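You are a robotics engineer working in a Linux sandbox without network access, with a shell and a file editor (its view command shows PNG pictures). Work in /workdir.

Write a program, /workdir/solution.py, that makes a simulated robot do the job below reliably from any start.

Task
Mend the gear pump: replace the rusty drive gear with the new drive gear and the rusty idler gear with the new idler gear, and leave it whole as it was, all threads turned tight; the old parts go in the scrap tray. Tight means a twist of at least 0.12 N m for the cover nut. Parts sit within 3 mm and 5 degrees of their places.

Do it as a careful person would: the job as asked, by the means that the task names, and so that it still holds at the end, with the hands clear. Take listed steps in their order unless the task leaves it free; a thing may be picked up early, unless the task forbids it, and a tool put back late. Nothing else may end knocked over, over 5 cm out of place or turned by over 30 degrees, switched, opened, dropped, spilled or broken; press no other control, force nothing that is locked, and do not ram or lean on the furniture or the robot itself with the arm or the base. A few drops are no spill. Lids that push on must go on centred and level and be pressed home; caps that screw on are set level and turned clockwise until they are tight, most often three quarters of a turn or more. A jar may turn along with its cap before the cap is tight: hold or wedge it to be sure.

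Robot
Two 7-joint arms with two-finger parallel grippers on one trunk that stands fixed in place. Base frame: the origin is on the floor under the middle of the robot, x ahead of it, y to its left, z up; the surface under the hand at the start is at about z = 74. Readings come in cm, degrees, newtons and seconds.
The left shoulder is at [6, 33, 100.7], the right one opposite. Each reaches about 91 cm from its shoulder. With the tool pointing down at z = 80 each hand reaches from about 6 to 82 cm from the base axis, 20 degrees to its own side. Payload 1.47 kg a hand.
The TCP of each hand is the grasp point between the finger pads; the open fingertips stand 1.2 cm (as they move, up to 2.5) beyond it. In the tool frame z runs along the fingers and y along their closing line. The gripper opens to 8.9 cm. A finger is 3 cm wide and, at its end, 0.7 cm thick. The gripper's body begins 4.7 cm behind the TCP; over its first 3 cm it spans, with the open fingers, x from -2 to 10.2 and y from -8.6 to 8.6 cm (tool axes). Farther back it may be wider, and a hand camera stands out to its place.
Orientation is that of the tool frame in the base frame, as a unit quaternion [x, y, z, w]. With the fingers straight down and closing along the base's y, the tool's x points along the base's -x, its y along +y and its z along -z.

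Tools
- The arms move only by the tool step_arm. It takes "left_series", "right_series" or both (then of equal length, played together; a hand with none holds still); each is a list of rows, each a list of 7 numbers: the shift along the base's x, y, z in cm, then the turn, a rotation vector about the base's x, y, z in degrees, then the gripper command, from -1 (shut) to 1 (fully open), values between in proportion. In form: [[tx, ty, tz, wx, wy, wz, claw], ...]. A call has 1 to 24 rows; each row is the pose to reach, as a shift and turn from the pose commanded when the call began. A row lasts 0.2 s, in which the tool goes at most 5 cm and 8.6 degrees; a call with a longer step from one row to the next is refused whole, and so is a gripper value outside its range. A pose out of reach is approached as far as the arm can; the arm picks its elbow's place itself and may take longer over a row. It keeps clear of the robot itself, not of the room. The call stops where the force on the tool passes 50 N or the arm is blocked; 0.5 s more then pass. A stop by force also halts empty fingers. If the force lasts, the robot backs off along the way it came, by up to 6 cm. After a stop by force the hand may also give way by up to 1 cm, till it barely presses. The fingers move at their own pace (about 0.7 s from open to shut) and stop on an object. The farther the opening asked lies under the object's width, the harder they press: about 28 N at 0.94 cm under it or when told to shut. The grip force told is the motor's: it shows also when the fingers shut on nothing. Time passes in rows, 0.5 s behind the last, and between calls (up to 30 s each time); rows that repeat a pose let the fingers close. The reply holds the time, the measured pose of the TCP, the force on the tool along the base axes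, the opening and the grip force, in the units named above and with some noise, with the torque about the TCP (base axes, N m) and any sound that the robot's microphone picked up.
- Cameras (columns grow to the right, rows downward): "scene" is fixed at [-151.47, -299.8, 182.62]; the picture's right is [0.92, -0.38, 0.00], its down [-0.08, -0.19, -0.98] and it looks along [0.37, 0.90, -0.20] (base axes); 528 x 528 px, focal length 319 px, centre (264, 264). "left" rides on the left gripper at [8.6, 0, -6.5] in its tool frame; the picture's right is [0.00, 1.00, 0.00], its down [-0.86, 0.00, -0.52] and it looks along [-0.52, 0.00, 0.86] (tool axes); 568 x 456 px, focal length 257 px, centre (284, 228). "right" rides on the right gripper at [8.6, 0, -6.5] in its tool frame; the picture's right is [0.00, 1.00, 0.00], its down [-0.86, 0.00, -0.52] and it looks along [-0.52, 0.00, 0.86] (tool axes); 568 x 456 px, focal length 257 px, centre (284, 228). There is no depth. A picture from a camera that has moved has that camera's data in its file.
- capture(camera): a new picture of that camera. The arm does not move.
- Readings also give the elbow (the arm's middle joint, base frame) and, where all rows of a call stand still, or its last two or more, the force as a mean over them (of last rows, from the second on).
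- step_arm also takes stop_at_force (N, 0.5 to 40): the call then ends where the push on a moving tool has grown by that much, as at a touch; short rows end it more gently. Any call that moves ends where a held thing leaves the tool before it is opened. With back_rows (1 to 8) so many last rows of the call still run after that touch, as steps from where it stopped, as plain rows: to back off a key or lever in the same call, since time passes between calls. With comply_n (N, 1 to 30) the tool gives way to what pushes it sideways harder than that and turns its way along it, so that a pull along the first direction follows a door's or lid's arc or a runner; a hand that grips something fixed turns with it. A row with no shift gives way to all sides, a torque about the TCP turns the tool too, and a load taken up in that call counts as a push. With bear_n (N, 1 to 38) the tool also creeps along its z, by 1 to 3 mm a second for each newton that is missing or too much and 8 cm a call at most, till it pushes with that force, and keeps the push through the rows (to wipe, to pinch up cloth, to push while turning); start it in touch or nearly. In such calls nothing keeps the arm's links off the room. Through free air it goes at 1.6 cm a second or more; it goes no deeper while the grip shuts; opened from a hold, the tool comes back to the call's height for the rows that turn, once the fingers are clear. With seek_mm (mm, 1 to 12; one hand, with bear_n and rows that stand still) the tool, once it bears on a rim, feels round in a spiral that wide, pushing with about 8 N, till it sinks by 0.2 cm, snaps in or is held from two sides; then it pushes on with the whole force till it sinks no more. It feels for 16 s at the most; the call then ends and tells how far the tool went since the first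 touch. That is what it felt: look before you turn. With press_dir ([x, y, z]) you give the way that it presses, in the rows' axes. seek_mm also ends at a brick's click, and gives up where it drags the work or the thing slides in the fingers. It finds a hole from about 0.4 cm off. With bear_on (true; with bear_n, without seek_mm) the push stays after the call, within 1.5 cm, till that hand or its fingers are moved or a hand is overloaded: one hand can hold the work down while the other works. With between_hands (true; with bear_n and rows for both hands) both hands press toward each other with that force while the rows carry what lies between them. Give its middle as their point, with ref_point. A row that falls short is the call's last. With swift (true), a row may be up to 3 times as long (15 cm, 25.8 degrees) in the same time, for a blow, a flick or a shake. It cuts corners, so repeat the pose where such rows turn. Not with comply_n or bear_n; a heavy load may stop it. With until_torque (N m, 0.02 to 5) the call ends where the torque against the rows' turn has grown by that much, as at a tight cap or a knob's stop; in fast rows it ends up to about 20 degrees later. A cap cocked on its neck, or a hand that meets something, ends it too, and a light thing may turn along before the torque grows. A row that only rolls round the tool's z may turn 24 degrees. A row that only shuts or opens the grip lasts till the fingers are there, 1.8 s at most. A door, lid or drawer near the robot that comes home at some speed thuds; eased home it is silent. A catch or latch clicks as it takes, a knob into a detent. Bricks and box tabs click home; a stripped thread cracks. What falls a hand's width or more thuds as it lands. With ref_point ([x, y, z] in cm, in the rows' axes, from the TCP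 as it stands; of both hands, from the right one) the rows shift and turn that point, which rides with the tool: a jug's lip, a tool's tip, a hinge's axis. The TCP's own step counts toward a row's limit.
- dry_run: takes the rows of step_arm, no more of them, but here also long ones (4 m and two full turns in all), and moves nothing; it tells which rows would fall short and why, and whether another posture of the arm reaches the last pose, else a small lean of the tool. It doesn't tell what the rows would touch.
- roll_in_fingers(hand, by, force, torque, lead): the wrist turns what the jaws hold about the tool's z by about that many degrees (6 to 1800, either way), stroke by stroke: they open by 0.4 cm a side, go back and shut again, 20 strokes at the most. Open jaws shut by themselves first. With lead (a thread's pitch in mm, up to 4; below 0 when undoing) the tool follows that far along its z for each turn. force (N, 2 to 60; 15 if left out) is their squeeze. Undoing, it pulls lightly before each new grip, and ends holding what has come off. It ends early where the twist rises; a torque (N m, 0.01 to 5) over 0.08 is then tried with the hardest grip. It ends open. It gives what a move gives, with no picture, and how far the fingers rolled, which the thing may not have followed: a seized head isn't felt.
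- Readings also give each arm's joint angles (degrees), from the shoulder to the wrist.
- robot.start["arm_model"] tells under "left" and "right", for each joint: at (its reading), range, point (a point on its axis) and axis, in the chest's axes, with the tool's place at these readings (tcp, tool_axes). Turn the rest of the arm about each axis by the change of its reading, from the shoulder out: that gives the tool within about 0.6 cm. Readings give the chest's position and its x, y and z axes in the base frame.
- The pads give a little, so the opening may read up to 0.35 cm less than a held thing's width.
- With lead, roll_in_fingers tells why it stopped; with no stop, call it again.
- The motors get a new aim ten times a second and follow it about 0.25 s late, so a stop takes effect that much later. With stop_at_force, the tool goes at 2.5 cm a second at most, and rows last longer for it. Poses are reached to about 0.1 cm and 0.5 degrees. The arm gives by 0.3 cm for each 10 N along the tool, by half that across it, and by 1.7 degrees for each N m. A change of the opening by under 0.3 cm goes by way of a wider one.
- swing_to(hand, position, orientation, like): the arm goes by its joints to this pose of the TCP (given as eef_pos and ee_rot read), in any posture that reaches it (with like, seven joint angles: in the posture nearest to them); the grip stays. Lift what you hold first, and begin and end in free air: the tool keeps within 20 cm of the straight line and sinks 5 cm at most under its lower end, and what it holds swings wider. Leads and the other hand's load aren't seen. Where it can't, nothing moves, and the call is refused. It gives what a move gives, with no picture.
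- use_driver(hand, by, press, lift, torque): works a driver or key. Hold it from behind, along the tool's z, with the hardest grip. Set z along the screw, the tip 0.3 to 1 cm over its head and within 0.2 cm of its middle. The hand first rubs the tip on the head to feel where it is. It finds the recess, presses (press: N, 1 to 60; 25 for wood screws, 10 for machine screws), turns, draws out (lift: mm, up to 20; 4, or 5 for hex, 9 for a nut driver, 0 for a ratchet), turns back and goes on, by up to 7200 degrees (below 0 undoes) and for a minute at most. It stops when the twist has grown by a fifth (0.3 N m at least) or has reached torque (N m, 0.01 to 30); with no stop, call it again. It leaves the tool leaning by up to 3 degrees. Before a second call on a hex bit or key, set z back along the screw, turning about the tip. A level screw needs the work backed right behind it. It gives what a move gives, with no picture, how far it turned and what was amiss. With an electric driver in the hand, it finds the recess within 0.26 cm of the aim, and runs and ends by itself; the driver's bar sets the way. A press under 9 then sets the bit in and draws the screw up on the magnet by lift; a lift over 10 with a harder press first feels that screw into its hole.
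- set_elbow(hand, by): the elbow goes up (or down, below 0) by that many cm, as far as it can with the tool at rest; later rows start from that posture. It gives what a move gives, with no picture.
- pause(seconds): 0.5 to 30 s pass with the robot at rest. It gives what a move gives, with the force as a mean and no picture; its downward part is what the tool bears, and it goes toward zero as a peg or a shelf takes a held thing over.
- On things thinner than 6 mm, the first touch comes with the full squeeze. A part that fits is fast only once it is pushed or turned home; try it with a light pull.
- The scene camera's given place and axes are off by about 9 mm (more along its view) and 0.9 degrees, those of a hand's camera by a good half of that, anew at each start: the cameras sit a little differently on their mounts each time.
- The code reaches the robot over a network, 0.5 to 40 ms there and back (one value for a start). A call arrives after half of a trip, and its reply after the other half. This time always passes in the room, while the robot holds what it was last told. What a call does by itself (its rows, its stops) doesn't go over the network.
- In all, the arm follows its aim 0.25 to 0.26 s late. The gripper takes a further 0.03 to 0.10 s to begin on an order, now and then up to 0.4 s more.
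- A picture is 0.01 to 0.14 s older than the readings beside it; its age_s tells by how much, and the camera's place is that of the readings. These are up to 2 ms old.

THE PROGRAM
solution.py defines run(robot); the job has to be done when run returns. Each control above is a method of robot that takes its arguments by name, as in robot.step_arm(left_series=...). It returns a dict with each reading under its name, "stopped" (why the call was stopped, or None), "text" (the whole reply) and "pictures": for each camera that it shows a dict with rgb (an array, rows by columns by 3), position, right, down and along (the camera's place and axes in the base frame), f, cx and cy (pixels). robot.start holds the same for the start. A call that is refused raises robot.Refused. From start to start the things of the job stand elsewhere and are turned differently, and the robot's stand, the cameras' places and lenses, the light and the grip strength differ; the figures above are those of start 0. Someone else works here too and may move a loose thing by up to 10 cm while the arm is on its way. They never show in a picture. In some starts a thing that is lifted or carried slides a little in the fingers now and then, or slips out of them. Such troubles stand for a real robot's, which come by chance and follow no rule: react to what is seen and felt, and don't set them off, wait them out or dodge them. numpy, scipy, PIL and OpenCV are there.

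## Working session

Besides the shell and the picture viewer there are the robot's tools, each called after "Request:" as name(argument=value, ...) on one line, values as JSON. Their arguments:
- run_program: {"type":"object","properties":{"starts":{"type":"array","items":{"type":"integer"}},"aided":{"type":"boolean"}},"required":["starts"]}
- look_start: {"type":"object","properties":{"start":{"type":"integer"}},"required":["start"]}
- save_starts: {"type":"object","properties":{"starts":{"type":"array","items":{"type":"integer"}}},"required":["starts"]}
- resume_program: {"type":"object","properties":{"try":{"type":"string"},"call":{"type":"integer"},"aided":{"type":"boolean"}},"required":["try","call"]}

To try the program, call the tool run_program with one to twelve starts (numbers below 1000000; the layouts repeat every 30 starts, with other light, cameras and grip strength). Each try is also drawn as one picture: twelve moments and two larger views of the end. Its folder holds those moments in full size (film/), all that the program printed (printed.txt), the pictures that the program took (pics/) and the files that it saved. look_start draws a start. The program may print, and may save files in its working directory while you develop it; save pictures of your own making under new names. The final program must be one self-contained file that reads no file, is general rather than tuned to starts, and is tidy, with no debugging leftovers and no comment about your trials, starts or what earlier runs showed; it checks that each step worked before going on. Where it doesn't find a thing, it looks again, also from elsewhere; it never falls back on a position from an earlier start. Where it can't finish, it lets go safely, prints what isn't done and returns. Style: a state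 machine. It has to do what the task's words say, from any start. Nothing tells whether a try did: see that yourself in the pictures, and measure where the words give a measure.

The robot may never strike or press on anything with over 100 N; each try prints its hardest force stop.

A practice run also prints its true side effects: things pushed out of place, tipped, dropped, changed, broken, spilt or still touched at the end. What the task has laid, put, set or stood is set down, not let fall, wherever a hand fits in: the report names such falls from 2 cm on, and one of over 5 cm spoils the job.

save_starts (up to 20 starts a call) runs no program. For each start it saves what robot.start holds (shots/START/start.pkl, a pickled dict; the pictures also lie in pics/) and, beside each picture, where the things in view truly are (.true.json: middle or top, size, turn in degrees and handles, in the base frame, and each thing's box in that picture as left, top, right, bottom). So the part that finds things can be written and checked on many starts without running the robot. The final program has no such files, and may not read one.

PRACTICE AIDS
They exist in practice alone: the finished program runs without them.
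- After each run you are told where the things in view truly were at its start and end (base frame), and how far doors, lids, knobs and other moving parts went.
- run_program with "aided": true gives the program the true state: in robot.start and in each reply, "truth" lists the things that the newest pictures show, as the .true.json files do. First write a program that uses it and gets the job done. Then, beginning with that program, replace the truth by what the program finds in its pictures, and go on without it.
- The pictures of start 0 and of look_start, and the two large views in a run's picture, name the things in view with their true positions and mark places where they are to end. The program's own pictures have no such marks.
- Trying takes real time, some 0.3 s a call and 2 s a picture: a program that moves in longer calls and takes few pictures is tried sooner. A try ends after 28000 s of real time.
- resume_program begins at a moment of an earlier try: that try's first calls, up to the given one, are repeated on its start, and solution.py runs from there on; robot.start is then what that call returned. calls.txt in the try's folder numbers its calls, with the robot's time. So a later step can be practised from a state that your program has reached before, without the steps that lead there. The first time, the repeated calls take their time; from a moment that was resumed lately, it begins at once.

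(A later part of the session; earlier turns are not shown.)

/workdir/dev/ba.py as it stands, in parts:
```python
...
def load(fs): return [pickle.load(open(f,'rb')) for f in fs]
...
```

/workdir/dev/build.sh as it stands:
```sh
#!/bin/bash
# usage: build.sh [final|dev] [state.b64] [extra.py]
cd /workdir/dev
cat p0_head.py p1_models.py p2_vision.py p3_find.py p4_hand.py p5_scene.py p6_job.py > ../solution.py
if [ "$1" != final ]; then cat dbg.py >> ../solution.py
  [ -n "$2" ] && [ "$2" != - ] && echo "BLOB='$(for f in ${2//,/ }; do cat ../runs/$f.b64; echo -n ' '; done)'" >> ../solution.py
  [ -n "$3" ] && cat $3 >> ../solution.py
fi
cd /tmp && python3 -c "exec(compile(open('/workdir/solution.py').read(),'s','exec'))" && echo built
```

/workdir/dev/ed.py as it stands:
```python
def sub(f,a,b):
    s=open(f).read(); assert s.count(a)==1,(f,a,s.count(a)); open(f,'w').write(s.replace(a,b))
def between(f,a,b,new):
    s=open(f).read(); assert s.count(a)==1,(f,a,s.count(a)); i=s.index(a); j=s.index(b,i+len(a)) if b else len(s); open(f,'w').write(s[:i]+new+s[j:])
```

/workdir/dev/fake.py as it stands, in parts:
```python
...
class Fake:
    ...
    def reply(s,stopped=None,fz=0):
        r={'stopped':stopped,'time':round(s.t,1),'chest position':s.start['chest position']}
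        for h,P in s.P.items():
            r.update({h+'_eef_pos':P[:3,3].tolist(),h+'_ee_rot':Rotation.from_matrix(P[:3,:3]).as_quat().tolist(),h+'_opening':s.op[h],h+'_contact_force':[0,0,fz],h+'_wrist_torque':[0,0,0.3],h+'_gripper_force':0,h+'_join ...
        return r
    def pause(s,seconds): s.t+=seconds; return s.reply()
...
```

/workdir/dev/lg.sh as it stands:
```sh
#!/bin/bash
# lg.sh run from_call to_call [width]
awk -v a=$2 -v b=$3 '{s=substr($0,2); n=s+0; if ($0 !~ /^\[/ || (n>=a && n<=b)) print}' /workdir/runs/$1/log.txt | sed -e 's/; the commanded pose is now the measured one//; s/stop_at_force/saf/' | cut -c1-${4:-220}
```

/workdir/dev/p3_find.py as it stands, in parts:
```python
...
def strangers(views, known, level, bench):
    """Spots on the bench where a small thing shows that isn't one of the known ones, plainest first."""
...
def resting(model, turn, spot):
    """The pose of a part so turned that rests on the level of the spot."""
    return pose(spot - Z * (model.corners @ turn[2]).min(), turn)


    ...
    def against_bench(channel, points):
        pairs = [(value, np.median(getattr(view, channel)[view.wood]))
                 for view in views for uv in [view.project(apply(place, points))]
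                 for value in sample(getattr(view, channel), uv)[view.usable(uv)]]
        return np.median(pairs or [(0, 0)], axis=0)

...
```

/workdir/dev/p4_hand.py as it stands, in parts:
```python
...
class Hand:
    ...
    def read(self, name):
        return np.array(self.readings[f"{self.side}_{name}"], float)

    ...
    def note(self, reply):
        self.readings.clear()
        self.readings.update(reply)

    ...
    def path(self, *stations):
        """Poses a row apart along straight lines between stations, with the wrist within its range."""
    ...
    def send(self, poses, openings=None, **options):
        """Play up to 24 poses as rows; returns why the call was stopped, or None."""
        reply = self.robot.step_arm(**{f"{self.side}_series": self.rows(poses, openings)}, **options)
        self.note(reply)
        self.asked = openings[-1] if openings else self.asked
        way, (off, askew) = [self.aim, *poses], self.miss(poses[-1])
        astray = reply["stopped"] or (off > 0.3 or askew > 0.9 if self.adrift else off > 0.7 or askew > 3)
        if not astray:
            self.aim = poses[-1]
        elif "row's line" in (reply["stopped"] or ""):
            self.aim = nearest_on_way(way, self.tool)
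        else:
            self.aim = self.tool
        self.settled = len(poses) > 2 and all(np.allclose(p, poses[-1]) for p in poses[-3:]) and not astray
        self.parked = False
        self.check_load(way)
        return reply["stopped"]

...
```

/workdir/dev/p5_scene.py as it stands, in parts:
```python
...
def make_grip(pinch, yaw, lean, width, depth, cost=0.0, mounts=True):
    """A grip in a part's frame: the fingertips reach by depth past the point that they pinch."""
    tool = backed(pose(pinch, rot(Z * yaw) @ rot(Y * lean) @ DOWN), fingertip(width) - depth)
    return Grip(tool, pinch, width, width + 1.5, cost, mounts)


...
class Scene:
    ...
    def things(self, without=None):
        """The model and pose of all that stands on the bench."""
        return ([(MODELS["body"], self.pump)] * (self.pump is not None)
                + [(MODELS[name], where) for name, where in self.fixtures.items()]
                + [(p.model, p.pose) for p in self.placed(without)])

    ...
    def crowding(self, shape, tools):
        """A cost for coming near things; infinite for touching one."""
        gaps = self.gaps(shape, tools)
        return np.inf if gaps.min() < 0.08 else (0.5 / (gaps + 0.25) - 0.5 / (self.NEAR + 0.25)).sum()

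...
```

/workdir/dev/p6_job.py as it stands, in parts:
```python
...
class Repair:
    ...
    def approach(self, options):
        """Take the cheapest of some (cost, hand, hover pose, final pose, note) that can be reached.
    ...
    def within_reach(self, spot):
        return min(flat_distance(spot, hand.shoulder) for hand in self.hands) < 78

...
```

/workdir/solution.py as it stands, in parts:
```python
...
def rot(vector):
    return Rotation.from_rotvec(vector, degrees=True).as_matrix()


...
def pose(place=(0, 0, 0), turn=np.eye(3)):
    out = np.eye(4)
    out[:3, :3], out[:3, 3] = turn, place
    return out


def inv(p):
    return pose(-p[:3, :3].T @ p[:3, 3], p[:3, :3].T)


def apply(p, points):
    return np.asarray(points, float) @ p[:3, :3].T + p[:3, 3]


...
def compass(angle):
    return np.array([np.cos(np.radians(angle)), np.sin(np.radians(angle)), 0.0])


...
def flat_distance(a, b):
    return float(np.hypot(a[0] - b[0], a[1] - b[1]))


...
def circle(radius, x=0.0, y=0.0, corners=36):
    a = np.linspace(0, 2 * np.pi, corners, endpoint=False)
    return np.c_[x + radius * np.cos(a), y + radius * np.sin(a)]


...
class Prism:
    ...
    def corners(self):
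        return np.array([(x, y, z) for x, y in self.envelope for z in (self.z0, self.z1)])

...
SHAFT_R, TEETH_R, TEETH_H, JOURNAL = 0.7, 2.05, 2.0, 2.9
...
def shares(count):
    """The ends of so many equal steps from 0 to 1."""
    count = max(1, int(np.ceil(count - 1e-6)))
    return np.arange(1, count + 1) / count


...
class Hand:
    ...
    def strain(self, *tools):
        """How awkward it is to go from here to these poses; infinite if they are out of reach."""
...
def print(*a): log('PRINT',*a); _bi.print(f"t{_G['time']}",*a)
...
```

View /workdir/runs/026_start103/film.png

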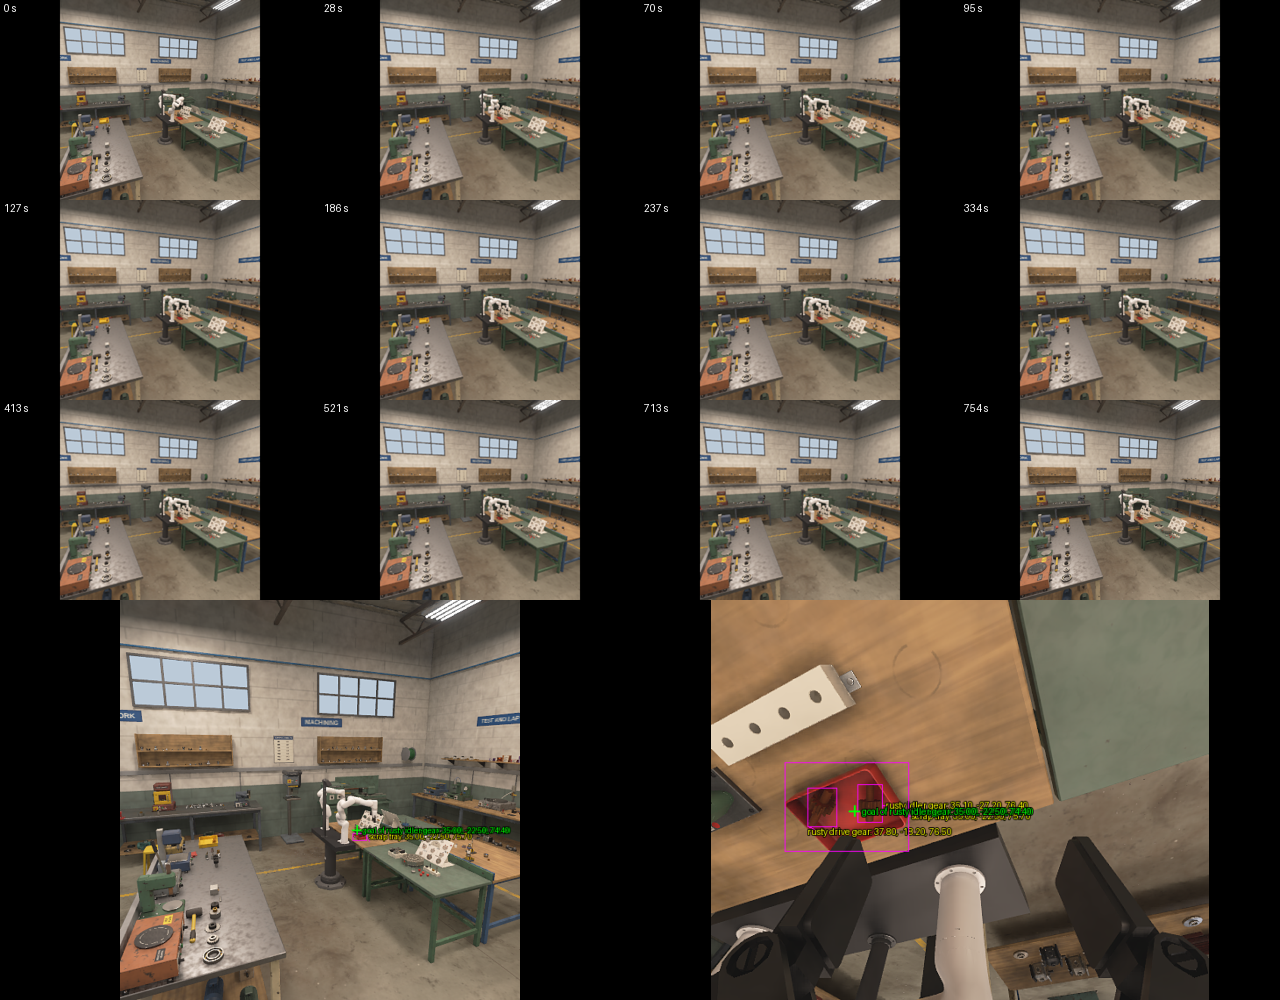

